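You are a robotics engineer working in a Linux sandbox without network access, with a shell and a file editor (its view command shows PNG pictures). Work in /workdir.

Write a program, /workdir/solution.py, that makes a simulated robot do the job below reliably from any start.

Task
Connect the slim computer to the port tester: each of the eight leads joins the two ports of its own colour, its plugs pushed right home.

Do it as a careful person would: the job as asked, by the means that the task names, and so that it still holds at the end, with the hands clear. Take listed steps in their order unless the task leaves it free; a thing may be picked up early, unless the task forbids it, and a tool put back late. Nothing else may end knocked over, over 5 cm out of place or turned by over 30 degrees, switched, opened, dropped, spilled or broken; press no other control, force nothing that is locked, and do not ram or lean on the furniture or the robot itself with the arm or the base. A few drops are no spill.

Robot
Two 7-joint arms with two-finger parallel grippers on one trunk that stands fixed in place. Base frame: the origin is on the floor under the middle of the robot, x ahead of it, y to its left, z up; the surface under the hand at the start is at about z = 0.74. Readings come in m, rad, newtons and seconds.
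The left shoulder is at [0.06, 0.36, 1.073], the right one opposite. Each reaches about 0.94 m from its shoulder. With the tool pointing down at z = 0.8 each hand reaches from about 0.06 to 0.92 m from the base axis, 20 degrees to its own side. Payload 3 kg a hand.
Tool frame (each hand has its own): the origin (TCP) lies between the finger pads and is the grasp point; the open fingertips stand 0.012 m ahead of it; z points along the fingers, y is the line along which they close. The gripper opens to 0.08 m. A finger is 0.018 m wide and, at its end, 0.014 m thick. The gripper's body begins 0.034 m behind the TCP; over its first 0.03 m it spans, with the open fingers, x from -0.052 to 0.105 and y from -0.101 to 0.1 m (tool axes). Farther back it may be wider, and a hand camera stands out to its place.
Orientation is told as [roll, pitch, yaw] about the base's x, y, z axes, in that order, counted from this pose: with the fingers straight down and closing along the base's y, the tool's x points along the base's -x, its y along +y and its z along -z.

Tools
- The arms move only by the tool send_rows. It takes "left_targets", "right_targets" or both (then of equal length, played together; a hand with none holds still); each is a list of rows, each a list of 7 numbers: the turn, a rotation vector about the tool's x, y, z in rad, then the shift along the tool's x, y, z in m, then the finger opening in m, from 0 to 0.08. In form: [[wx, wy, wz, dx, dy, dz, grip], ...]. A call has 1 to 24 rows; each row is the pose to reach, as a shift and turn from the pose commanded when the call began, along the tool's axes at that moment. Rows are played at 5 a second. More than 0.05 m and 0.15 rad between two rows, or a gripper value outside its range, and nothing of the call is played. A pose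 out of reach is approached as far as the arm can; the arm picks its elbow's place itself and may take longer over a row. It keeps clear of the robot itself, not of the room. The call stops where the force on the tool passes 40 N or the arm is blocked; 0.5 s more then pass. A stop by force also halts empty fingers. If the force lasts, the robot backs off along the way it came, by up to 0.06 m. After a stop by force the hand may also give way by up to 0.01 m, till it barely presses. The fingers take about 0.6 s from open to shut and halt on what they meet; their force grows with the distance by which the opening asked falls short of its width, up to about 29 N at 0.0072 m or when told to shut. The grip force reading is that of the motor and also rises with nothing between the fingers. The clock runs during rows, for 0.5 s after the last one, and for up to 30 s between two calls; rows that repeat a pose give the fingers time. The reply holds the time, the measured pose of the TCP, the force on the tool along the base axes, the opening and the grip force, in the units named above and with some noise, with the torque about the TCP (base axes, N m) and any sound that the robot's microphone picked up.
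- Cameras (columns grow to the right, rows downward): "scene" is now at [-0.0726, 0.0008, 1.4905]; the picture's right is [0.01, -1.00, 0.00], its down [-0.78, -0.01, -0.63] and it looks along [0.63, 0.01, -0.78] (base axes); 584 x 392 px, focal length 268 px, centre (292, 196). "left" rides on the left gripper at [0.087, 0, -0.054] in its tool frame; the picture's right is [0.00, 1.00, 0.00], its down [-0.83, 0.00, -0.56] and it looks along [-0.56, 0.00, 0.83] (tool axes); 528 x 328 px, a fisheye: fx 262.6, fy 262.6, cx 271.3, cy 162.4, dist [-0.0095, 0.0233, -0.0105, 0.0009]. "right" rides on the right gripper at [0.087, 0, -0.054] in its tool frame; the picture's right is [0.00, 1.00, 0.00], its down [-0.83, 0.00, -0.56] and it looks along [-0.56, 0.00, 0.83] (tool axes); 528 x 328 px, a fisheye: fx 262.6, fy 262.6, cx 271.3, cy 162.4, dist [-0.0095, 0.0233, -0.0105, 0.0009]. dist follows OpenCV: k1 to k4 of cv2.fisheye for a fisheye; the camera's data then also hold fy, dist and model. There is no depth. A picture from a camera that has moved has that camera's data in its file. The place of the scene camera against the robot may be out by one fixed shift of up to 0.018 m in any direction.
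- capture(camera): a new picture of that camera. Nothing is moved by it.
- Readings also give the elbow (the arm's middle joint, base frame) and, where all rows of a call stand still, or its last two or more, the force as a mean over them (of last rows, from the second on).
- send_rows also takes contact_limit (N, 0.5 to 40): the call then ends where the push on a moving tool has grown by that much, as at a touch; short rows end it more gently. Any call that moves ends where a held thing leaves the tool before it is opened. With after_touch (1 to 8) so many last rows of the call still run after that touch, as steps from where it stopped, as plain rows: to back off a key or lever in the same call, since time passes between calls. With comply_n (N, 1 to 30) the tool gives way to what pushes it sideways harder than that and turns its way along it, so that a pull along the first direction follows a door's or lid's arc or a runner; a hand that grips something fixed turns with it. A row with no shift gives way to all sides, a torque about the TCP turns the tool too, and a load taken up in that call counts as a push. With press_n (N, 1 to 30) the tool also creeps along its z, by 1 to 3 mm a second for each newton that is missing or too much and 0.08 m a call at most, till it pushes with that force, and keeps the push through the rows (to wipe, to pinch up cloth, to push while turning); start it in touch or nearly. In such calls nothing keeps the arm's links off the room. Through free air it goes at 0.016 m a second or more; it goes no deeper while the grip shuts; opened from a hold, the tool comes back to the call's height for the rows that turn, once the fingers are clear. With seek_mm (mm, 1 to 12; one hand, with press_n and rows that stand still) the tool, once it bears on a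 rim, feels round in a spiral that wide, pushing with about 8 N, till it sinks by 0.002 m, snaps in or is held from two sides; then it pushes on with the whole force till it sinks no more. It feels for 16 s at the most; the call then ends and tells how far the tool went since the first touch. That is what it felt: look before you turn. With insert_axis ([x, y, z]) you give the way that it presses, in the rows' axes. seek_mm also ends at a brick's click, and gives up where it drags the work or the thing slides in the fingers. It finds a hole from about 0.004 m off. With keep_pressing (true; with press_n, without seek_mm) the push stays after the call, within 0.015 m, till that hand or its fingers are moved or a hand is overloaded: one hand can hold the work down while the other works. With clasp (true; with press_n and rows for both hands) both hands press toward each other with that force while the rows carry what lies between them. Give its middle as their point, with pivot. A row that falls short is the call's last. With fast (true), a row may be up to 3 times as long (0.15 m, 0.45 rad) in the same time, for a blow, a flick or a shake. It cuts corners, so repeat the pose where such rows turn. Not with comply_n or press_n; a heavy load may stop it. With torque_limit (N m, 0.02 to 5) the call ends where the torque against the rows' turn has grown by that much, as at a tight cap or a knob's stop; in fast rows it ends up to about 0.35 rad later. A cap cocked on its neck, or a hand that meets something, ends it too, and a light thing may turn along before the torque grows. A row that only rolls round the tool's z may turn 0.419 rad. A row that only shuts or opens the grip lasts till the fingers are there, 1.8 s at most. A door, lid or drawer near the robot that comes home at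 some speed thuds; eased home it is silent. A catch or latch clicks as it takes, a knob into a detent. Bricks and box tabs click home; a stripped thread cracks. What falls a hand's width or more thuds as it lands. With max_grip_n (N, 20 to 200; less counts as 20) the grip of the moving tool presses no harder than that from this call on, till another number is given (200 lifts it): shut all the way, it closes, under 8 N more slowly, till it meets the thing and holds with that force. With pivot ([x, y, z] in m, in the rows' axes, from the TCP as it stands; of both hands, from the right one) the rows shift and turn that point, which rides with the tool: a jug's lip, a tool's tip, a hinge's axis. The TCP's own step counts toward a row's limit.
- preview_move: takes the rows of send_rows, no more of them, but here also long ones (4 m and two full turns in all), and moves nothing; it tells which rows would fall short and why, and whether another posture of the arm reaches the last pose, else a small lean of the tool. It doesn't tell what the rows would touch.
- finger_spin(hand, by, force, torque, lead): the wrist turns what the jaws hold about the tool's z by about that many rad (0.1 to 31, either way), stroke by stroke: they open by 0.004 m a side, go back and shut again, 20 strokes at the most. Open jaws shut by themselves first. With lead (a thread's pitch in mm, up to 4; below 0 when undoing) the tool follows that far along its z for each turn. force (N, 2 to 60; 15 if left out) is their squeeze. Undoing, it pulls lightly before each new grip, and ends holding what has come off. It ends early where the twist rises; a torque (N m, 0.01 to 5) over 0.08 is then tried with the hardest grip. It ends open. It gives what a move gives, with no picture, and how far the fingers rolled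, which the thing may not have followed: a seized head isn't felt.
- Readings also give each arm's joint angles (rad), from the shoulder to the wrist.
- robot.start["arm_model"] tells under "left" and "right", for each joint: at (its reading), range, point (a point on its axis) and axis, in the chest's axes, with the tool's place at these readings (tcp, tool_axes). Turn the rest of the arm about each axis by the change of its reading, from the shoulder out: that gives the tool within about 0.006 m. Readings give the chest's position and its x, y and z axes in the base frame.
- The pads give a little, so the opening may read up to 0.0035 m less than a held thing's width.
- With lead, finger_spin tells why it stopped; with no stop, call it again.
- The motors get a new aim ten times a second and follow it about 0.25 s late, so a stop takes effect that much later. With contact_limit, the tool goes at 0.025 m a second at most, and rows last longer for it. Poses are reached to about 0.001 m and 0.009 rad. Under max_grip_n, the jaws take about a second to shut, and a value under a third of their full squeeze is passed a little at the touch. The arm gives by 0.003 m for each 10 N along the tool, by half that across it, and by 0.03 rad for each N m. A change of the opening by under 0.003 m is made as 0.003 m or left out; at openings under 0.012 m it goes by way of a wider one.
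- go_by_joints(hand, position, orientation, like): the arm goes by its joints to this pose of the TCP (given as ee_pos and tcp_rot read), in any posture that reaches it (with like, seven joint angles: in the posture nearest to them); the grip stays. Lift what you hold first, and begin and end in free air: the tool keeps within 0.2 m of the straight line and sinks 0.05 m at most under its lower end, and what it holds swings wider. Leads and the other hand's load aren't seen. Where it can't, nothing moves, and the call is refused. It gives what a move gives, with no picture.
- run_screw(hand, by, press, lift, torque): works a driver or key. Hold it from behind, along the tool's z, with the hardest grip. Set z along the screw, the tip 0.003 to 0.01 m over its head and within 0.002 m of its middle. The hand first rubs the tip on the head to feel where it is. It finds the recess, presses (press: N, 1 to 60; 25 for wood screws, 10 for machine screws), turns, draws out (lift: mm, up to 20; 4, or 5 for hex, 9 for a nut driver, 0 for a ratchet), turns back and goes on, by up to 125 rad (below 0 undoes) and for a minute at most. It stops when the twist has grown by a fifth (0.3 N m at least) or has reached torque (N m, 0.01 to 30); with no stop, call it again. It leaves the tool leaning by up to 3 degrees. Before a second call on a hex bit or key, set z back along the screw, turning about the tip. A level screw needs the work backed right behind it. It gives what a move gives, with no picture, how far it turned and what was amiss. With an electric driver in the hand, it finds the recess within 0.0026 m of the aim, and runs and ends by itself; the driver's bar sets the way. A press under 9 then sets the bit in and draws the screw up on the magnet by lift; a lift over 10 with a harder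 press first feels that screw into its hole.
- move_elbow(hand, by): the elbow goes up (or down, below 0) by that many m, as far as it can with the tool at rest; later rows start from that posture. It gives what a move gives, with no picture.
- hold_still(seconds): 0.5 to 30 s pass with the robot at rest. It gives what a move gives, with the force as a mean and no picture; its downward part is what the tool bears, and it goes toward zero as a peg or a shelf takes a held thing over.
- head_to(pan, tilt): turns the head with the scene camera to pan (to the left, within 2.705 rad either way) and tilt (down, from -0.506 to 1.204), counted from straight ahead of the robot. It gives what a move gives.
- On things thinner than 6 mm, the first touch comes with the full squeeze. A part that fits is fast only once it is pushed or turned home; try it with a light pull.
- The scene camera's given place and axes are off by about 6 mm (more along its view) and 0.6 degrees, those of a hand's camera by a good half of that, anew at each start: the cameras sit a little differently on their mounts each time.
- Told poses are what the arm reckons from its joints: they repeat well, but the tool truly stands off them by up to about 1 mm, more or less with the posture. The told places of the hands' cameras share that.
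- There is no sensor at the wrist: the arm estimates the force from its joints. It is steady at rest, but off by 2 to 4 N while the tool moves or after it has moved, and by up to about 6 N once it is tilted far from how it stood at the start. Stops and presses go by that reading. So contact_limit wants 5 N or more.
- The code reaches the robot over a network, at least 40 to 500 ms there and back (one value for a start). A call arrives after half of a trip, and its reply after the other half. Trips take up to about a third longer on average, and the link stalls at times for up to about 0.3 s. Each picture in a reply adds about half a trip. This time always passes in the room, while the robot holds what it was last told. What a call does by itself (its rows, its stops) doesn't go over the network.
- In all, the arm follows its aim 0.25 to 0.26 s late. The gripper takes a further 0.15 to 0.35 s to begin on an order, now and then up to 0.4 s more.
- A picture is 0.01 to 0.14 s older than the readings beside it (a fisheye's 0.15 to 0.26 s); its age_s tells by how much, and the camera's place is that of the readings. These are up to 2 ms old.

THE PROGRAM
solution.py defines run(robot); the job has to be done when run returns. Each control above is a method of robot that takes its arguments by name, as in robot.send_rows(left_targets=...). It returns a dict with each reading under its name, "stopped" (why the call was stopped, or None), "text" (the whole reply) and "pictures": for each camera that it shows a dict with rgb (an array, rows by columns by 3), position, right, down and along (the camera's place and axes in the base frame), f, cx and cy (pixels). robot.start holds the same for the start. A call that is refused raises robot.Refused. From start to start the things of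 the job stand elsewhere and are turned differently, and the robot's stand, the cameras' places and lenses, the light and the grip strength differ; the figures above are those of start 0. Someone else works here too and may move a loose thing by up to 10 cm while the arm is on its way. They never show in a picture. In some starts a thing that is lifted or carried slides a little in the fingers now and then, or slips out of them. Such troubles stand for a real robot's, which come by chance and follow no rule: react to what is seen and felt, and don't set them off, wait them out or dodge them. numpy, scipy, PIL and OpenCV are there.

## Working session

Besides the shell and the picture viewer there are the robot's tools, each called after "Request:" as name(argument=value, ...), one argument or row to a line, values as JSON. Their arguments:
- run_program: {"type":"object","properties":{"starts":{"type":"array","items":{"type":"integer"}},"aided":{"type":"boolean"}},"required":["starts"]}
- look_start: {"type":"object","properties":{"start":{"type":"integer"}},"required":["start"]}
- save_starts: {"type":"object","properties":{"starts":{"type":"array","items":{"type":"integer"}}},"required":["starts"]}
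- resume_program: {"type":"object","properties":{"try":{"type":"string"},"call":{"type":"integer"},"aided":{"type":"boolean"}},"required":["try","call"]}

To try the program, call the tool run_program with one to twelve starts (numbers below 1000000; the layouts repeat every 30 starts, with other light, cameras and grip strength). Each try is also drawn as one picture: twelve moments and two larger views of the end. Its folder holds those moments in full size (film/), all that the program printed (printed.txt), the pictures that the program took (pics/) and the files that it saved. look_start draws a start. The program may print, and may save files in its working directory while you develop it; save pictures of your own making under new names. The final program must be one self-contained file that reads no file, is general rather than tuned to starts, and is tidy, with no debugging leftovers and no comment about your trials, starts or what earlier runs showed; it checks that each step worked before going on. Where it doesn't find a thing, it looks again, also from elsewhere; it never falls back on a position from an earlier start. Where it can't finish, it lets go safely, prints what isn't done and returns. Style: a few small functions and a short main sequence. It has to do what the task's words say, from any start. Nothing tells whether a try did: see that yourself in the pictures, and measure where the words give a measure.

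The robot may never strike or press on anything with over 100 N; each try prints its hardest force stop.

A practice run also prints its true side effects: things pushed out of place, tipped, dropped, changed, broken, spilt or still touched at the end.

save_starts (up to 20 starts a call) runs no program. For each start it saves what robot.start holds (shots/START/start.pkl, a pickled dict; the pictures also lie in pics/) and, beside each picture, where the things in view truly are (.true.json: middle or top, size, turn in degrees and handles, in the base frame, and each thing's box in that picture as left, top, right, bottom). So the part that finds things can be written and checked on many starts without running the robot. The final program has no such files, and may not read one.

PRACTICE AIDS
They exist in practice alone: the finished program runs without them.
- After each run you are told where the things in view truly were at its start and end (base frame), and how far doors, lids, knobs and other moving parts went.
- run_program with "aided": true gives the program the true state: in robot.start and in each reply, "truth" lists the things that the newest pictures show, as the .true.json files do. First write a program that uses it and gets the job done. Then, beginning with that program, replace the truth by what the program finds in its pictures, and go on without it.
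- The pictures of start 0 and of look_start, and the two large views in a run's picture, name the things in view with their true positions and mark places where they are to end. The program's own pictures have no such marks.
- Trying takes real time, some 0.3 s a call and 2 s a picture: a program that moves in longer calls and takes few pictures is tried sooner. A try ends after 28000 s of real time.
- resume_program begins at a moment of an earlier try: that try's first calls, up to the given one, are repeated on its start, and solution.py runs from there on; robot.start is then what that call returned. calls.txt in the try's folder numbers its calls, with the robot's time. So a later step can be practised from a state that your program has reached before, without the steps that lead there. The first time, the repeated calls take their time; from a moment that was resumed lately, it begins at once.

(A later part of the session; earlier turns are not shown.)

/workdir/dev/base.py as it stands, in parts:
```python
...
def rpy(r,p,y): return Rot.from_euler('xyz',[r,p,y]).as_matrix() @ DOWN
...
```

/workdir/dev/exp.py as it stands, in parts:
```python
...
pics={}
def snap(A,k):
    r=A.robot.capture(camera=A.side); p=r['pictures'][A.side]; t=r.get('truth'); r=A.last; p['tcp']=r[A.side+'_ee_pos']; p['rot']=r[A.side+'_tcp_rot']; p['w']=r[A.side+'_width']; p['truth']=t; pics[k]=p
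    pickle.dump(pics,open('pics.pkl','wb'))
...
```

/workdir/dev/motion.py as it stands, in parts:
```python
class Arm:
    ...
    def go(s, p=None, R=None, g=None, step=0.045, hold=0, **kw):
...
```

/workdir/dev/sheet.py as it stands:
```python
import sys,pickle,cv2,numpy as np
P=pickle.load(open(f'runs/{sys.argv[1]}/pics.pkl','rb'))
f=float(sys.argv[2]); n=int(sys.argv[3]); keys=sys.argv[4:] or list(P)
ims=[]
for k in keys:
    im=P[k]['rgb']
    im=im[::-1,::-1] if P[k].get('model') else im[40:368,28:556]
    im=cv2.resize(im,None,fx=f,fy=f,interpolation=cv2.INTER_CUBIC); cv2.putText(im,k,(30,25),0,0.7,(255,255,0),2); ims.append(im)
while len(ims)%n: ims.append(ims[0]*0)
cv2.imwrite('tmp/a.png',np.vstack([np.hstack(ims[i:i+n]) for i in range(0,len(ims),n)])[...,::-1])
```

Request:
resume_program(
  try="006_start0",
  call=28,
  aided=true,
)

```text
start 0: the program ran to its end; ended at 87 s after 28 calls; force stops 0; side effects: none; picture: runs/007_start0/film.png
truly, at the start (base frame, m): black test lead middle [0.322, 0.001, 0.742]; black test plug middle [0.313, 0.305, 0.746], turned 2.0 degrees; black test plug middle [0.331, -0.302, 0.746], turned -178.0 degrees; red test lead middle [0.451, 0.037, 0.744]; red test plug middle [0.428, 0.338, 0.745], turned 5.0 degrees; red test plug middle [0.49, -0.262, 0.746], turned -165.0 degrees; blue test lead middle [0.522, 0.017, 0.742]; blue test plug middle [0.509, 0.319, 0.744], turned 3.0 degrees; blue test plug middle [0.536, -0.285, 0.744], turned -177.0 degrees; white test lead middle [0.349, 0.093, 0.742]; white test plug middle [0.346, 0.395, 0.744], turned 1.0 degrees; white test plug middle [0.352, -0.21, 0.744], turned -179.0 degrees; yellow test lead middle [0.463, -0.037,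 0.743]; yellow test plug middle [0.453, 0.265, 0.746], turned 3.0 degrees; yellow test plug middle [0.471, -0.339, 0.746], turned -177.0 degrees; green test lead middle [0.572, 0.007, 0.742]
truly, at the end (base frame, m): black test lead middle [0.322, 0.001, 0.742]; black test plug middle [0.313, 0.305, 0.746], turned 2.0 degrees; black test plug middle [0.331, -0.302, 0.746], turned -178.0 degrees; red test lead middle [0.481, 0.035, 0.752]; red test plug middle [0.605, 0.259, 0.783], turned -92.0 degrees; red test plug middle [0.489, -0.258, 0.746], turned -166.0 degrees; blue test lead middle [0.519, 0.015, 0.75]; blue test plug middle [0.604, 0.229, 0.782], turned -93.0 degrees; blue test plug middle [0.535, -0.279, 0.744], turned -177.0 degrees; white test lead middle [0.349, 0.093, 0.742]; white test plug middle [0.346, 0.395, 0.744], turned 1.0 degrees; white test plug middle [0.352, -0.21, 0.744], turned -179.0 degrees; yellow test lead middle [0.463, -0.037, 0.743]; yellow test plug middle [0.453, 0.266, 0.746], turned 3.0 degrees; yellow test plug middle [0.471, -0.339, 0.746], turned -177.0 degrees; green test lead middle [0.572, 0.007, 0.742]
down 54.2 [0.4293 0.3134 0.7529] [0.002, 0.007, 1.662] F [0.1 0.1 2.3] M [-0.02, -0.12, 0.0] w 0.0302 0.1  []
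shut 56.7 [0.4293 0.3133 0.753 ] [0.002, 0.007, 1.662] F [0.  0.3 2.4] M [-0.04, -0.14, -0.01] w 0.0058 29.1  []
up 59.0 [0.4297 0.3132 0.8129] [0.002, 0.007, 1.662] F [-1.  -1.9  1.5] M [0.15, -0.26, -0.07] w 0.0058 28.8  []
front 64.3 [0.5601 0.2612 0.7889] [-0.007, 0.002, -0.047] F [-0.5 -1.1  0.4] M [0.01, -0.11, 0.06] w 0.0058 28.5  tip a,b,c mm [-12.3  -0.1  -0.7] []
g0.004 67.5 [0.5683 0.2614 0.7889] [-0.007, 0.002, -0.045] F [-1.  -0.6 -1. ] M [-0.02, -0.13, -0.01] w 0.0058 28.5  tip a,b,c mm [-4.1  0.6 -0.7] []
g0.001 69.2 [0.5709 0.2613 0.7891] [-0.007, 0.002, -0.045] F [ 0.1 -0.7 -0.3] M [-0.09, -0.06, 0.02] w 0.0058 28.6  tip a,b,c mm [-1.5  0.7 -0.5] []
g-0.001 70.6 [0.5727 0.2604 0.7893] [-0.007, 0.002, -0.045] F [-2.2 -0.5 -0.2] M [-0.12, -0.05, 0.01] w 0.0058 29.1  tip a,b,c mm [ 0.4 -0.1 -0.3] []
g-0.003 72.2 [0.5739 0.2605 0.789 ] [-0.007, 0.004, -0.047] F [-5.2 -0.5 -0.2] M [-0.07, -0.09, 0.01] w 0.0058 29.4  tip a,b,c mm [ 1.5 -0.  -0.7] []
g-0.005 73.9 [0.5743 0.2606 0.7883] [-0.005, 0.007, -0.047] F [-8.3 -0.2 -0.8] M [-0.05, -0.06, 0.04] w 0.0058 28.8  tip a,b,c mm [ 1.9  0.1 -1.5] []
g-0.007 75.3 [0.5758 0.2604 0.7879] [-0.005, 0.007, -0.047] F [-9.2 -0.6 -1.2] M [0.0, 0.04, 0.04] w 0.0058 28.8  tip a,b,c mm [ 3.4 -0.  -1.9] []
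g-0.009 77.0 [0.5766 0.2605 0.7872] [-0.005, 0.012, -0.047] F [-11.4  -0.6  -2.2] M [0.04, 0.13, 0.06] w 0.0058 29.1  tip a,b,c mm [ 4.2  0.1 -2.9] []
g-0.011 78.6 [0.5771 0.2605 0.787 ] [-0.005, 0.012, -0.049] F [-14.6  -0.6  -1.4] M [0.04, 0.09, 0.08] w 0.0058 28.4  tip a,b,c mm [ 4.7  0.1 -3.1] []
g-0.013 80.0 [0.5809 0.2603 0.7882] [-0.005, 0.009, -0.049] F [-11.6  -1.    1.5] M [0.0, -0.01, -0.06] w 0.0058 29.1  tip a,b,c mm [ 8.5  0.1 -1.7] ['heard: snap']
g-0.015 81.7 [0.581  0.2603 0.7881] [-0.004, 0.012, -0.051] F [-16.9  -0.9   3.1] M [0.03, 0.0, -0.07] w 0.0058 28.7  tip a,b,c mm [ 8.6 -0.  -2. ] []
open 85.1 [0.581  0.2604 0.7873] [-0.004, 0.012, -0.051] F [-0.6 -1.2  0.1] M [-0.01, -0.09, -0.04] w 0.0115 0.0  tip a,b,c mm [ 8.6  0.1 -2.8] []
pre [([0.428, 0.338, 0.745], 5.0, 90)]
down [([0.428, 0.338, 0.745], 5.0, 90)]
shut [([0.427, 0.338, 0.746], 4.0, 90)]
front [([0.585, 0.26, 0.782], -93.0, 90)]
side [([0.585, 0.26, 0.782], -93.0, 90)]
in [([0.605, 0.259, 0.781], -93.0, 92)]
sidein [([0.605, 0.259, 0.781], -93.0, 92)]
after [([0.605, 0.259, 0.783], -92.0, 87)]
```

```bash
cd /workdir; python3 dev/sheet.py 007_start0 1.2 3
```

```text
(no output)
```

View /workdir/tmp/a.png

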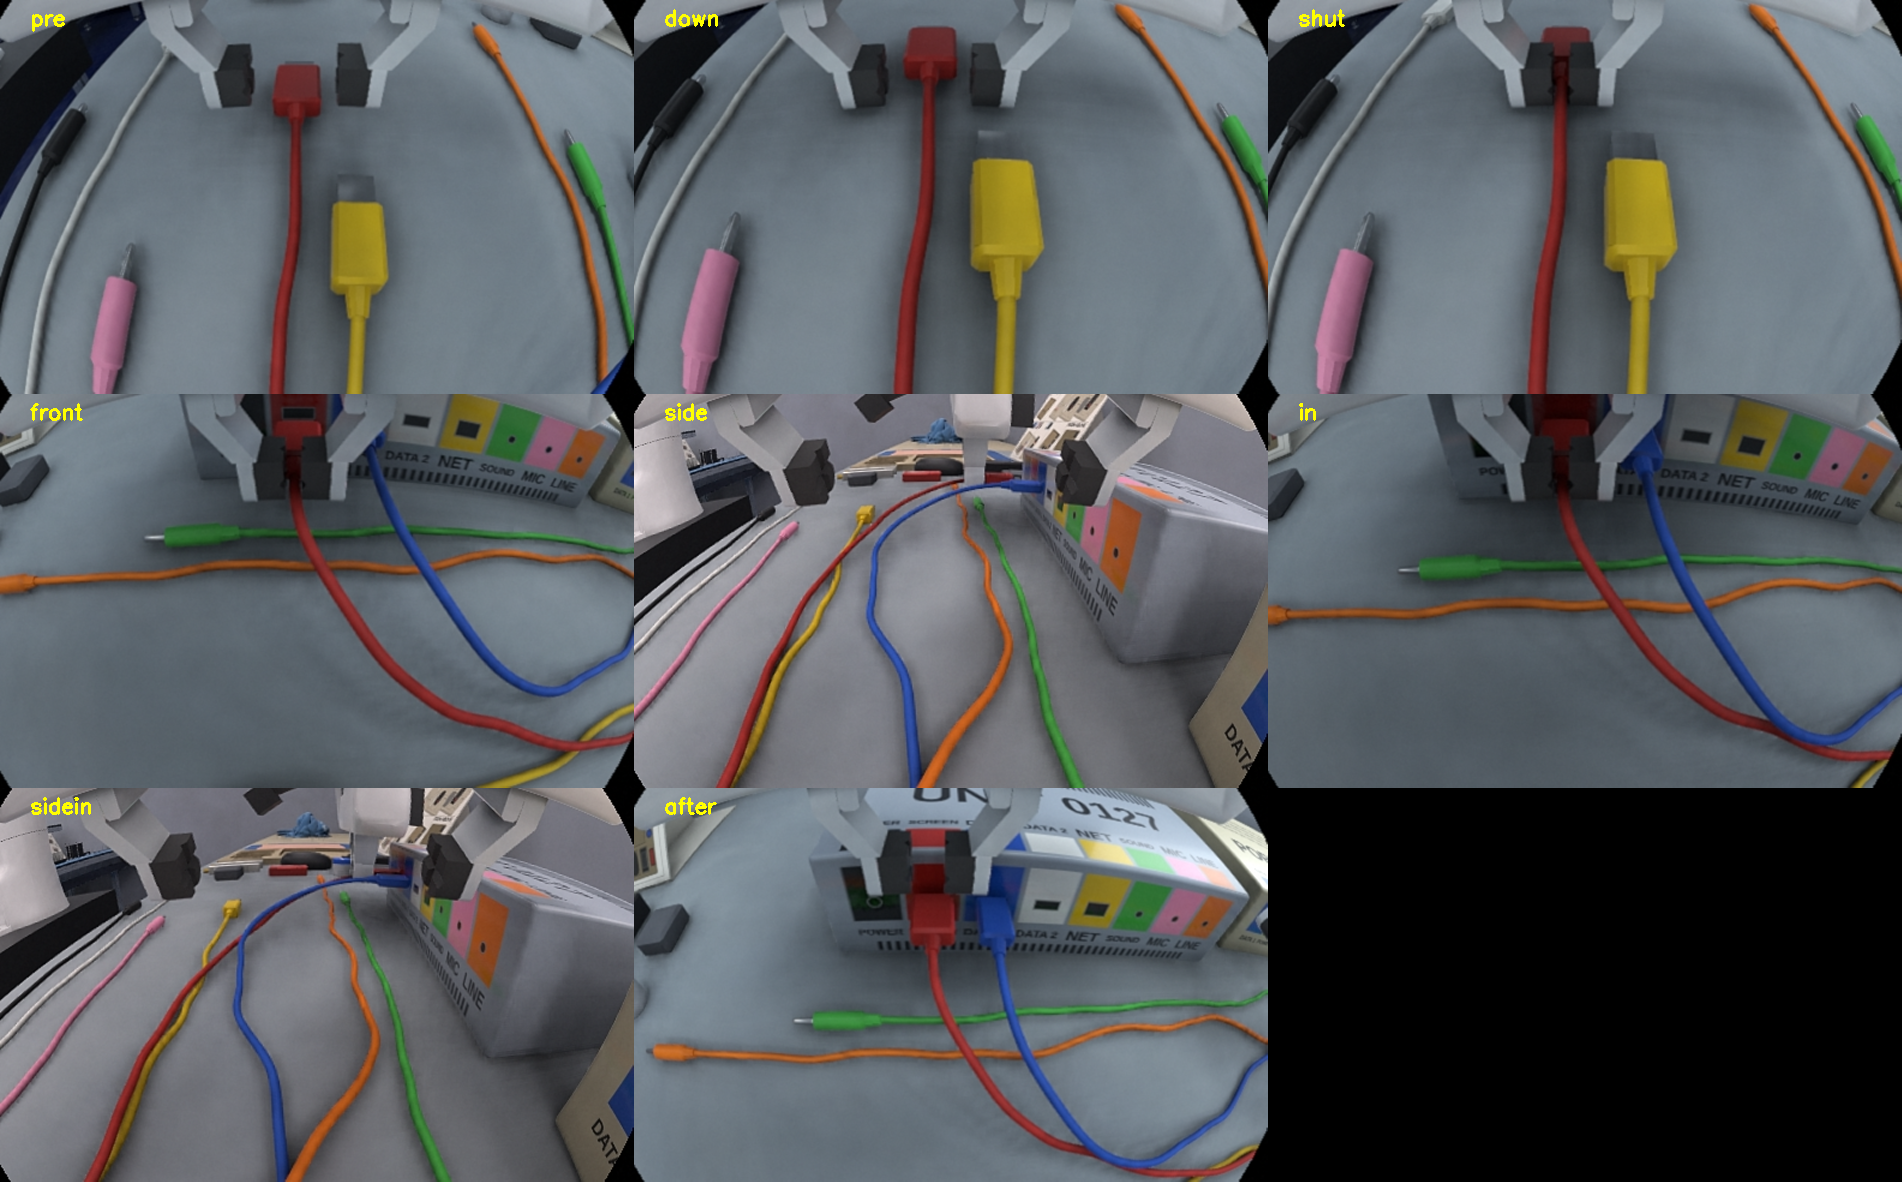

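```bash
cd /workdir; cat dev/base.py dev/motion.py dev/exp.py > solution.py; cat >> solution.py <<'E'
def run(robot):
    L=Arm(robot,'left'); R=Arm(robot,'right')
    L.go([0.42,0.2,1.0],rpy(0,0,0),hold=2); R.go([0.42,-0.2,1.0],rpy(0,0,0),hold=2)
    snap(L,'L'); snap(R,'R')
    L.go([0.50,0.3,0.94],rpy(0,0,0),hold=2); R.go([0.50,-0.3,0.94],rpy(0,0,0),hold=2)
    snap(L,'L2'); snap(R,'R2')
E
```

```text
(no output)
```

Request:
run_program(
  starts=[30,31,32,33,34,35,36,37,38,39,40,41],
  aided=true,
)

```text
start 30: the program ran to its end; ended at 9 s after 8 calls; force stops 0; side effects: none; picture: runs/008_start30/film.png
truly, at the start (base frame, m): black test lead middle [0.322, 0.001, 0.742]; black test plug middle [0.313, 0.305, 0.746], turned 2.0 degrees; black test plug middle [0.331, -0.302, 0.746], turned -178.0 degrees; red test lead middle [0.451, 0.037, 0.744]; red test plug middle [0.427, 0.338, 0.745], turned 5.0 degrees; red test plug middle [0.49, -0.261, 0.746], turned -165.0 degrees; blue test lead middle [0.522, 0.017, 0.742]; blue test plug middle [0.509, 0.319, 0.744], turned 3.0 degrees; blue test plug middle [0.536, -0.285, 0.744], turned -177.0 degrees; white test lead middle [0.349, 0.093, 0.742]; white test plug middle [0.346, 0.395, 0.744], turned 1.0 degrees; white test plug middle [0.352, -0.21, 0.744], turned -179.0 degrees; yellow test lead middle [0.463, -0.037, 0.743]; yellow test plug middle [0.453, 0.266, 0.746], turned 3.0 degrees; yellow test plug middle [0.471, -0.338, 0.746], turned -177.0 degrees; green test lead middle [0.572, 0.007, 0.742]
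truly, at the end (base frame, m): black test lead middle [0.322, 0.001, 0.742]; black test plug middle [0.313, 0.305, 0.746], turned 2.0 degrees; black test plug middle [0.331, -0.302, 0.746], turned -178.0 degrees; red test lead middle [0.451, 0.037, 0.744]; red test plug middle [0.427, 0.338, 0.745], turned 5.0 degrees; red test plug middle [0.49, -0.261, 0.746], turned -165.0 degrees; blue test lead middle [0.522, 0.017, 0.742]; blue test plug middle [0.509, 0.319, 0.744], turned 3.0 degrees; blue test plug middle [0.536, -0.285, 0.744], turned -177.0 degrees; white test lead middle [0.349, 0.093, 0.742]; white test plug middle [0.346, 0.395, 0.744], turned 1.0 degrees; white test plug middle [0.352, -0.21, 0.744], turned -179.0 degrees; yellow test lead middle [0.463, -0.037, 0.743]; yellow test plug middle [0.453, 0.266, 0.746], turned 3.0 degrees; yellow test plug middle [0.471, -0.338, 0.746], turned -177.0 degrees; green test lead middle [0.572, 0.007, 0.742]

start 31: the program ran to its end; ended at 8 s after 8 calls; force stops 0; side effects: none; picture: runs/008_start31/film.png
truly, at the start (base frame, m): black test lead middle [0.495, 0.061, 0.743]; black test plug middle [0.48, 0.363, 0.746], turned 1.0 degrees; black test plug middle [0.505, -0.241, 0.746], turned -176.0 degrees; red test lead middle [0.56, 0.169, 0.742]; red test plug middle [0.548, 0.471, 0.745], turned 2.0 degrees; red test plug middle [0.572, -0.134, 0.745], turned -178.0 degrees; blue test lead middle [0.672, 0.026, 0.742]; blue test plug middle [0.667, 0.328, 0.744], turned 1.0 degrees; blue test plug middle [0.677, -0.277, 0.744], turned -179.0 degrees; white test lead middle [0.515, 0.132, 0.745]; white test plug middle [0.498, 0.432, 0.744], turned 1.0 degrees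; white test plug middle [0.594, -0.151, 0.751], turned -151.0 degrees; yellow test lead middle [0.604, -0.022, 0.742]; yellow test plug middle [0.602, 0.282, 0.746], turned 0.0 degrees; yellow test plug middle [0.605, -0.326, 0.746], turned -180.0 degrees; green test lead middle [0.737, 0.115, 0.742]
truly, at the end (base frame, m): black test lead middle [0.495, 0.061, 0.743]; black test plug middle [0.48, 0.363, 0.746], turned 1.0 degrees; black test plug middle [0.505, -0.241, 0.746], turned -176.0 degrees; red test lead middle [0.56, 0.169, 0.742]; red test plug middle [0.548, 0.471, 0.745], turned 2.0 degrees; red test plug middle [0.572, -0.134, 0.745], turned -178.0 degrees; blue test lead middle [0.672, 0.026, 0.742]; blue test plug middle [0.667, 0.328, 0.744], turned 1.0 degrees; blue test plug middle [0.677, -0.277, 0.744], turned -179.0 degrees; white test lead middle [0.515, 0.132, 0.745]; white test plug middle [0.498, 0.432, 0.744], turned 1.0 degrees; white test plug middle [0.594, -0.151, 0.751], turned -151.0 degrees; yellow test lead middle [0.604, -0.022, 0.742]; yellow test plug middle [0.602, 0.282, 0.746], turned 0.0 degrees; yellow test plug middle [0.605, -0.326, 0.746], turned -180.0 degrees; green test lead middle [0.737, 0.115, 0.742]

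start 32: the program ran to its end; ended at 9 s after 8 calls; force stops 0; side effects: none; picture: runs/008_start32/film.png
truly, at the start (base frame, m): black test lead middle [0.325, -0.091, 0.742]; black test plug middle [0.318, 0.212, 0.746], turned 1.0 degrees; black test plug middle [0.333, -0.395, 0.746], turned -179.0 degrees; red test lead middle [0.415, -0.025, 0.743]; red test plug middle [0.413, 0.277, 0.745], turned 0.0 degrees; red test plug middle [0.434, -0.326, 0.746], turned -168.0 degrees; blue test lead middle [0.501, -0.103, 0.742]; blue test plug middle [0.51, 0.199, 0.744], turned -2.0 degrees; blue test plug middle [0.492, -0.405, 0.744], turned 178.0 degrees; white test lead middle [0.353, 0.016, 0.742]; white test plug middle [0.341, 0.318, 0.744], turned 2.0 degrees; white test plug middle [0.365, -0.286, 0.744], turned -178.0 degrees; yellow test lead middle [0.578, -0.178, 0.742]; yellow test plug middle [0.578, 0.125, 0.746], turned 0.0 degrees; yellow test plug middle [0.578, -0.482, 0.746], turned 180.0 degrees; green test lead middle [0.542, 0.01, 0.742]
truly, at the end (base frame, m): black test lead middle [0.325, -0.091, 0.742]; black test plug middle [0.318, 0.212, 0.746], turned 1.0 degrees; black test plug middle [0.333, -0.395, 0.746], turned -179.0 degrees; red test lead middle [0.415, -0.025, 0.743]; red test plug middle [0.413, 0.277, 0.745], turned 0.0 degrees; red test plug middle [0.434, -0.326, 0.746], turned -168.0 degrees; blue test lead middle [0.501, -0.103, 0.742]; blue test plug middle [0.51, 0.199, 0.744], turned -2.0 degrees; blue test plug middle [0.492, -0.405, 0.744], turned 178.0 degrees; white test lead middle [0.353, 0.016, 0.742]; white test plug middle [0.341, 0.318, 0.744], turned 2.0 degrees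; white test plug middle [0.365, -0.286, 0.744], turned -178.0 degrees; yellow test lead middle [0.578, -0.178, 0.742]; yellow test plug middle [0.578, 0.125, 0.746], turned 0.0 degrees; yellow test plug middle [0.578, -0.482, 0.746], turned 180.0 degrees; green test lead middle [0.542, 0.01, 0.742]

start 33: the program ran to its end; ended at 8 s after 8 calls; force stops 0; side effects: none; picture: runs/008_start33/film.png
truly, at the start (base frame, m): black test lead middle [0.474, -0.029, 0.743]; black test plug middle [0.496, 0.27, 0.746], turned -1.0 degrees; black test plug middle [0.485, -0.329, 0.746], turned -178.0 degrees; red test lead middle [0.577, -0.012, 0.742]; red test plug middle [0.581, 0.291, 0.745], turned -1.0 degrees; red test plug middle [0.573, -0.314, 0.745], turned 179.0 degrees; blue test lead middle [0.654, -0.047, 0.742]; blue test plug middle [0.66, 0.255, 0.744], turned -1.0 degrees; blue test plug middle [0.649, -0.35, 0.744], turned 179.0 degrees; white test lead middle [0.489, 0.009, 0.742]; white test plug middle [0.465, 0.31, 0.744], turned 6.0 degrees; white test plug middle [0.514, -0.292, 0.744], turned -180.0 degrees; yellow test lead middle [0.693, -0.13, 0.742]; yellow test plug middle [0.729, 0.171, 0.746], turned -7.0 degrees; yellow test plug middle [0.657, -0.431, 0.746], turned 173.0 degrees; green test lead middle [0.749, -0.051, 0.742]
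truly, at the end (base frame, m): black test lead middle [0.474, -0.029, 0.743]; black test plug middle [0.496, 0.27, 0.746], turned -1.0 degrees; black test plug middle [0.485, -0.329, 0.746], turned -178.0 degrees; red test lead middle [0.577, -0.012, 0.742]; red test plug middle [0.581, 0.291, 0.745], turned -1.0 degrees; red test plug middle [0.573, -0.314, 0.745], turned 179.0 degrees; blue test lead middle [0.654, -0.047, 0.742]; blue test plug middle [0.66, 0.255, 0.744], turned -1.0 degrees; blue test plug middle [0.649, -0.35, 0.744], turned 179.0 degrees; white test lead middle [0.489, 0.009, 0.742]; white test plug middle [0.465, 0.31, 0.744], turned 6.0 degrees; white test plug middle [0.514, -0.292, 0.744], turned -180.0 degrees; yellow test lead middle [0.693, -0.13, 0.742]; yellow test plug middle [0.729, 0.171, 0.746], turned -7.0 degrees; yellow test plug middle [0.657, -0.431, 0.746], turned 173.0 degrees; green test lead middle [0.749, -0.051, 0.742]

start 34: the program ran to its end; ended at 8 s after 8 calls; force stops 0; side effects: none; picture: runs/008_start34/film.png
truly, at the start (base frame, m): black test lead middle [0.348, 0.062, 0.743]; black test plug middle [0.386, 0.362, 0.746], turned -5.0 degrees; black test plug middle [0.324, -0.24, 0.746], turned 174.0 degrees; red test lead middle [0.419, 0.159, 0.742]; red test plug middle [0.403, 0.461, 0.745], turned 3.0 degrees; red test plug middle [0.435, -0.143, 0.745], turned -177.0 degrees; blue test lead middle [0.533, 0.063, 0.743]; blue test plug middle [0.523, 0.363, 0.744], turned 0.0 degrees; blue test plug middle [0.532, -0.238, 0.744], turned -179.0 degrees; white test lead middle [0.365, 0.166, 0.742]; white test plug middle [0.362, 0.468, 0.744], turned 0.0 degrees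; white test plug middle [0.367, -0.136, 0.744], turned -179.0 degrees; yellow test lead middle [0.463, 0.03, 0.742]; yellow test plug middle [0.463, 0.333, 0.746], turned 0.0 degrees; yellow test plug middle [0.463, -0.274, 0.746], turned -180.0 degrees; green test lead middle [0.547, 0.177, 0.742]
truly, at the end (base frame, m): black test lead middle [0.348, 0.062, 0.743]; black test plug middle [0.386, 0.362, 0.746], turned -5.0 degrees; black test plug middle [0.324, -0.24, 0.746], turned 174.0 degrees; red test lead middle [0.419, 0.159, 0.742]; red test plug middle [0.403, 0.461, 0.745], turned 3.0 degrees; red test plug middle [0.435, -0.143, 0.745], turned -177.0 degrees; blue test lead middle [0.533, 0.063, 0.743]; blue test plug middle [0.523, 0.363, 0.744], turned 0.0 degrees; blue test plug middle [0.532, -0.238, 0.744], turned -179.0 degrees; white test lead middle [0.365, 0.166, 0.742]; white test plug middle [0.362, 0.468, 0.744], turned 0.0 degrees; white test plug middle [0.367, -0.136, 0.744], turned -179.0 degrees; yellow test lead middle [0.463, 0.03, 0.742]; yellow test plug middle [0.463, 0.333, 0.746], turned 0.0 degrees; yellow test plug middle [0.463, -0.274, 0.746], turned -180.0 degrees; green test lead middle [0.547, 0.177, 0.742]

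start 35: the program ran to its end; ended at 8 s after 8 calls; force stops 0; side effects: none; picture: runs/008_start35/film.png
truly, at the start (base frame, m): black test lead middle [0.316, -0.015, 0.742]; black test plug middle [0.312, 0.289, 0.746], turned 1.0 degrees; black test plug middle [0.319, -0.319, 0.746], turned -179.0 degrees; red test lead middle [0.397, 0.177, 0.743]; red test plug middle [0.375, 0.479, 0.745], turned 4.0 degrees; red test plug middle [0.454, -0.115, 0.746], turned -155.0 degrees; blue test lead middle [0.544, 0.159, 0.744]; blue test plug middle [0.561, 0.46, 0.744], turned -4.0 degrees; blue test plug middle [0.516, -0.141, 0.744], turned 170.0 degrees; white test lead middle [0.349, 0.127, 0.742]; white test plug middle [0.328, 0.428, 0.744], turned 4.0 degrees; white test plug middle [0.37, -0.175, 0.744], turned -176.0 degrees; yellow test lead middle [0.549, -0.018, 0.742]; yellow test plug middle [0.558, 0.283, 0.746], turned 4.0 degrees; yellow test plug middle [0.526, -0.32, 0.746], turned 176.0 degrees; green test lead middle [0.585, 0.066, 0.742]
truly, at the end (base frame, m): black test lead middle [0.316, -0.015, 0.742]; black test plug middle [0.312, 0.289, 0.746], turned 1.0 degrees; black test plug middle [0.319, -0.319, 0.746], turned -179.0 degrees; red test lead middle [0.397, 0.177, 0.743]; red test plug middle [0.375, 0.479, 0.745], turned 4.0 degrees; red test plug middle [0.454, -0.115, 0.746], turned -155.0 degrees; blue test lead middle [0.544, 0.159, 0.744]; blue test plug middle [0.561, 0.46, 0.744], turned -4.0 degrees; blue test plug middle [0.516, -0.141, 0.744], turned 170.0 degrees; white test lead middle [0.349, 0.127, 0.742]; white test plug middle [0.328, 0.428, 0.744], turned 4.0 degrees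; white test plug middle [0.37, -0.175, 0.744], turned -176.0 degrees; yellow test lead middle [0.549, -0.018, 0.742]; yellow test plug middle [0.558, 0.283, 0.746], turned 4.0 degrees; yellow test plug middle [0.526, -0.32, 0.746], turned 176.0 degrees; green test lead middle [0.585, 0.066, 0.742]

start 36: the program ran to its end; ended at 8 s after 8 calls; force stops 0; side effects: none; picture: runs/008_start36/film.png
truly, at the start (base frame, m): black test lead middle [0.445, -0.103, 0.743]; black test plug middle [0.441, 0.198, 0.746], turned 1.0 degrees; black test plug middle [0.467, -0.403, 0.746], turned -178.0 degrees; red test lead middle [0.528, 0.005, 0.742]; red test plug middle [0.537, 0.307, 0.745], turned -2.0 degrees; red test plug middle [0.518, -0.297, 0.745], turned 178.0 degrees; blue test lead middle [0.655, -0.088, 0.742]; blue test plug middle [0.618, 0.211, 0.744], turned 9.0 degrees; blue test plug middle [0.698, -0.386, 0.744], turned -174.0 degrees; white test lead middle [0.448, 0.03, 0.743]; white test plug middle [0.446, 0.332, 0.744], turned 2.0 degrees; white test plug middle [0.469, -0.27, 0.745], turned -166.0 degrees; yellow test lead middle [0.607, -0.073, 0.742]; yellow test plug middle [0.569, 0.226, 0.746], turned 8.0 degrees; yellow test plug middle [0.646, -0.373, 0.746], turned -172.0 degrees; green test lead middle [0.664, -0.002, 0.743]
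truly, at the end (base frame, m): black test lead middle [0.445, -0.103, 0.743]; black test plug middle [0.441, 0.198, 0.746], turned 1.0 degrees; black test plug middle [0.467, -0.403, 0.746], turned -178.0 degrees; red test lead middle [0.528, 0.005, 0.742]; red test plug middle [0.537, 0.307, 0.745], turned -2.0 degrees; red test plug middle [0.518, -0.297, 0.745], turned 178.0 degrees; blue test lead middle [0.655, -0.088, 0.742]; blue test plug middle [0.618, 0.211, 0.744], turned 9.0 degrees; blue test plug middle [0.698, -0.386, 0.744], turned -174.0 degrees; white test lead middle [0.448, 0.03, 0.743]; white test plug middle [0.446, 0.332, 0.744], turned 2.0 degrees; white test plug middle [0.469, -0.27, 0.745], turned -166.0 degrees; yellow test lead middle [0.607, -0.073, 0.742]; yellow test plug middle [0.569, 0.226, 0.746], turned 8.0 degrees; yellow test plug middle [0.646, -0.373, 0.746], turned -172.0 degrees; green test lead middle [0.664, -0.002, 0.743]

start 37: the program ran to its end; ended at 8 s after 8 calls; force stops 0; side effects: none; picture: runs/008_start37/film.png
truly, at the start (base frame, m): black test lead middle [0.382, -0.02, 0.742]; black test plug middle [0.376, 0.283, 0.746], turned 1.0 degrees; black test plug middle [0.387, -0.324, 0.746], turned -179.0 degrees; red test lead middle [0.464, 0.116, 0.742]; red test plug middle [0.44, 0.417, 0.745], turned 5.0 degrees; red test plug middle [0.489, -0.186, 0.745], turned -175.0 degrees; blue test lead middle [0.578, -0.048, 0.742]; blue test plug middle [0.568, 0.255, 0.744], turned 2.0 degrees; blue test plug middle [0.588, -0.35, 0.744], turned -178.0 degrees; white test lead middle [0.424, 0.036, 0.742]; white test plug middle [0.423, 0.339, 0.744], turned 0.0 degrees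; white test plug middle [0.424, -0.266, 0.744], turned -180.0 degrees; yellow test lead middle [0.524, 0.012, 0.743]; yellow test plug middle [0.56, 0.311, 0.746], turned -17.0 degrees; yellow test plug middle [0.523, -0.291, 0.746], turned -179.0 degrees; green test lead middle [0.617, -0.014, 0.742]
truly, at the end (base frame, m): black test lead middle [0.382, -0.02, 0.742]; black test plug middle [0.376, 0.283, 0.746], turned 1.0 degrees; black test plug middle [0.387, -0.324, 0.746], turned -179.0 degrees; red test lead middle [0.464, 0.116, 0.742]; red test plug middle [0.44, 0.417, 0.745], turned 5.0 degrees; red test plug middle [0.489, -0.186, 0.745], turned -175.0 degrees; blue test lead middle [0.578, -0.048, 0.742]; blue test plug middle [0.568, 0.255, 0.744], turned 2.0 degrees; blue test plug middle [0.588, -0.35, 0.744], turned -178.0 degrees; white test lead middle [0.424, 0.036, 0.742]; white test plug middle [0.423, 0.339, 0.744], turned 0.0 degrees; white test plug middle [0.424, -0.266, 0.744], turned -180.0 degrees; yellow test lead middle [0.524, 0.012, 0.743]; yellow test plug middle [0.56, 0.311, 0.746], turned -17.0 degrees; yellow test plug middle [0.523, -0.291, 0.746], turned -179.0 degrees; green test lead middle [0.617, -0.014, 0.742]

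start 38: the program ran to its end; ended at 11 s after 8 calls; force stops 0; side effects: none; picture: runs/008_start38/film.png
truly, at the start (base frame, m): black test lead middle [0.496, 0.045, 0.744]; black test plug middle [0.493, 0.346, 0.746], turned 6.0 degrees; black test plug middle [0.487, -0.254, 0.746], turned -175.0 degrees; red test lead middle [0.562, 0.148, 0.742]; red test plug middle [0.538, 0.449, 0.745], turned 5.0 degrees; red test plug middle [0.586, -0.154, 0.745], turned -175.0 degrees; blue test lead middle [0.666, 0.108, 0.742]; blue test plug middle [0.678, 0.411, 0.744], turned -2.0 degrees; blue test plug middle [0.654, -0.194, 0.744], turned 178.0 degrees; white test lead middle [0.498, 0.123, 0.743]; white test plug middle [0.48, 0.421, 0.744], turned -3.0 degrees; white test plug middle [0.509, -0.177, 0.744], turned 175.0 degrees; yellow test lead middle [0.694, -0.041, 0.743]; yellow test plug middle [0.727, 0.259, 0.746], turned -12.0 degrees; yellow test plug middle [0.664, -0.343, 0.746], turned 174.0 degrees; green test lead middle [0.701, 0.174, 0.743]
truly, at the end (base frame, m): black test lead middle [0.496, 0.045, 0.744]; black test plug middle [0.493, 0.346, 0.746], turned 6.0 degrees; black test plug middle [0.487, -0.254, 0.746], turned -175.0 degrees; red test lead middle [0.562, 0.148, 0.742]; red test plug middle [0.538, 0.449, 0.745], turned 5.0 degrees; red test plug middle [0.586, -0.154, 0.745], turned -175.0 degrees; blue test lead middle [0.666, 0.108, 0.742]; blue test plug middle [0.678, 0.411, 0.744], turned -2.0 degrees; blue test plug middle [0.654, -0.194, 0.744], turned 178.0 degrees; white test lead middle [0.498, 0.123, 0.743]; white test plug middle [0.48, 0.421, 0.744], turned -3.0 degrees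; white test plug middle [0.509, -0.177, 0.744], turned 175.0 degrees; yellow test lead middle [0.694, -0.041, 0.743]; yellow test plug middle [0.727, 0.259, 0.746], turned -12.0 degrees; yellow test plug middle [0.664, -0.343, 0.746], turned 174.0 degrees; green test lead middle [0.701, 0.174, 0.743]

start 39: the program ran to its end; ended at 8 s after 8 calls; force stops 0; side effects: none; picture: runs/008_start39/film.png
truly, at the start (base frame, m): black test lead middle [0.474, 0.053, 0.742]; black test plug middle [0.465, 0.357, 0.746], turned 2.0 degrees; black test plug middle [0.483, -0.251, 0.746], turned -178.0 degrees; red test lead middle [0.617, 0.057, 0.743]; red test plug middle [0.584, 0.357, 0.745], turned 6.0 degrees; red test plug middle [0.645, -0.243, 0.745], turned -174.0 degrees; blue test lead middle [0.688, 0.01, 0.742]; blue test plug middle [0.667, 0.311, 0.744], turned 5.0 degrees; blue test plug middle [0.711, -0.291, 0.744], turned -176.0 degrees; white test lead middle [0.503, 0.122, 0.742]; white test plug middle [0.494, 0.425, 0.744], turned 2.0 degrees; white test plug middle [0.513, -0.18, 0.744], turned -178.0 degrees; yellow test lead middle [0.621, -0.012, 0.742]; yellow test plug middle [0.62, 0.29, 0.746], turned 1.0 degrees; yellow test plug middle [0.621, -0.314, 0.746], turned -180.0 degrees; green test lead middle [0.695, 0.156, 0.743]
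truly, at the end (base frame, m): black test lead middle [0.474, 0.053, 0.742]; black test plug middle [0.465, 0.357, 0.746], turned 2.0 degrees; black test plug middle [0.483, -0.251, 0.746], turned -178.0 degrees; red test lead middle [0.617, 0.057, 0.743]; red test plug middle [0.584, 0.357, 0.745], turned 6.0 degrees; red test plug middle [0.645, -0.243, 0.745], turned -174.0 degrees; blue test lead middle [0.688, 0.01, 0.742]; blue test plug middle [0.667, 0.311, 0.744], turned 5.0 degrees; blue test plug middle [0.711, -0.291, 0.744], turned -176.0 degrees; white test lead middle [0.503, 0.122, 0.742]; white test plug middle [0.494, 0.425, 0.744], turned 2.0 degrees; white test plug middle [0.513, -0.18, 0.744], turned -178.0 degrees; yellow test lead middle [0.621, -0.012, 0.742]; yellow test plug middle [0.62, 0.29, 0.746], turned 1.0 degrees; yellow test plug middle [0.621, -0.314, 0.746], turned -180.0 degrees; green test lead middle [0.695, 0.156, 0.743]

start 40: the program ran to its end; ended at 9 s after 8 calls; force stops 0; side effects: none; picture: runs/008_start40/film.png
truly, at the start (base frame, m): black test lead middle [0.395, -0.147, 0.743]; black test plug middle [0.335, 0.15, 0.746], turned 16.0 degrees; black test plug middle [0.434, -0.447, 0.746], turned -172.0 degrees; red test lead middle [0.433, 0.007, 0.742]; red test plug middle [0.443, 0.309, 0.745], turned -2.0 degrees; red test plug middle [0.439, -0.295, 0.745], turned -173.0 degrees; blue test lead middle [0.517, -0.105, 0.742]; blue test plug middle [0.515, 0.198, 0.744], turned 0.0 degrees; blue test plug middle [0.52, -0.407, 0.744], turned -180.0 degrees; white test lead middle [0.365, 0.016, 0.743]; white test plug middle [0.36, 0.307, 0.744], turned 16.0 degrees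; white test plug middle [0.357, -0.279, 0.744], turned 179.0 degrees; yellow test lead middle [0.467, -0.067, 0.742]; yellow test plug middle [0.452, 0.236, 0.746], turned 3.0 degrees; yellow test plug middle [0.482, -0.37, 0.746], turned -177.0 degrees; green test lead middle [0.566, 0.033, 0.742]
truly, at the end (base frame, m): black test lead middle [0.395, -0.147, 0.743]; black test plug middle [0.335, 0.15, 0.746], turned 16.0 degrees; black test plug middle [0.434, -0.447, 0.746], turned -172.0 degrees; red test lead middle [0.433, 0.007, 0.742]; red test plug middle [0.443, 0.309, 0.745], turned -2.0 degrees; red test plug middle [0.439, -0.295, 0.745], turned -173.0 degrees; blue test lead middle [0.517, -0.105, 0.742]; blue test plug middle [0.515, 0.198, 0.744], turned 0.0 degrees; blue test plug middle [0.52, -0.407, 0.744], turned -180.0 degrees; white test lead middle [0.365, 0.016, 0.743]; white test plug middle [0.36, 0.307, 0.744], turned 16.0 degrees; white test plug middle [0.357, -0.279, 0.744], turned 179.0 degrees; yellow test lead middle [0.467, -0.067, 0.742]; yellow test plug middle [0.452, 0.236, 0.746], turned 3.0 degrees; yellow test plug middle [0.482, -0.37, 0.746], turned -177.0 degrees; green test lead middle [0.566, 0.033, 0.742]

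start 41: the program ran to its end; ended at 10 s after 8 calls; force stops 0; side effects: none; picture: runs/008_start41/film.png
truly, at the start (base frame, m): black test lead middle [0.42, 0.01, 0.742]; black test plug middle [0.43, 0.313, 0.746], turned -2.0 degrees; black test plug middle [0.411, -0.294, 0.746], turned 178.0 degrees; red test lead middle [0.528, 0.067, 0.742]; red test plug middle [0.541, 0.369, 0.745], turned -2.0 degrees; red test plug middle [0.515, -0.236, 0.745], turned 178.0 degrees; blue test lead middle [0.618, 0.001, 0.743]; blue test plug middle [0.614, 0.303, 0.744], turned 0.0 degrees; blue test plug middle [0.627, -0.301, 0.744], turned -179.0 degrees; white test lead middle [0.47, 0.054, 0.742]; white test plug middle [0.492, 0.353, 0.744], turned -2.0 degrees; white test plug middle [0.448, -0.242, 0.744], turned -170.0 degrees; yellow test lead middle [0.56, -0.047, 0.742]; yellow test plug middle [0.569, 0.257, 0.746], turned -2.0 degrees; yellow test plug middle [0.551, -0.35, 0.746], turned 178.0 degrees; green test lead middle [0.653, 0.03, 0.743]
truly, at the end (base frame, m): black test lead middle [0.42, 0.01, 0.742]; black test plug middle [0.43, 0.313, 0.746], turned -2.0 degrees; black test plug middle [0.411, -0.294, 0.746], turned 178.0 degrees; red test lead middle [0.528, 0.067, 0.742]; red test plug middle [0.541, 0.369, 0.745], turned -2.0 degrees; red test plug middle [0.515, -0.236, 0.745], turned 178.0 degrees; blue test lead middle [0.618, 0.001, 0.743]; blue test plug middle [0.614, 0.303, 0.744], turned 0.0 degrees; blue test plug middle [0.627, -0.301, 0.744], turned -179.0 degrees; white test lead middle [0.47, 0.054, 0.742]; white test plug middle [0.492, 0.353, 0.744], turned -2.0 degrees; white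 test plug middle [0.448, -0.242, 0.744], turned -170.0 degrees; yellow test lead middle [0.56, -0.047, 0.742]; yellow test plug middle [0.569, 0.257, 0.746], turned -2.0 degrees; yellow test plug middle [0.551, -0.35, 0.746], turned 178.0 degrees; green test lead middle [0.653, 0.03, 0.743]
```

```bash
cd /workdir
cat > tmp/a.py <<'E'
import sys; sys.path.insert(0,'dev')
from v0 import *
ims=[]
for s in range(30,42):
    P=pickle.load(open(f'runs/008_start{s}/pics.pkl','rb'))
    ims+=[cv2.resize(P[k]['rgb'][::-1,::-1],None,fx=.9,fy=.9,interpolation=cv2.INTER_AREA) for k in('L','R')]
cv2.imwrite('tmp/a.png',np.vstack([np.hstack(ims[i:i+4]) for i in range(0,24,4)])[...,::-1])
E
python3 tmp/a.py
```

```text
(no output)
```

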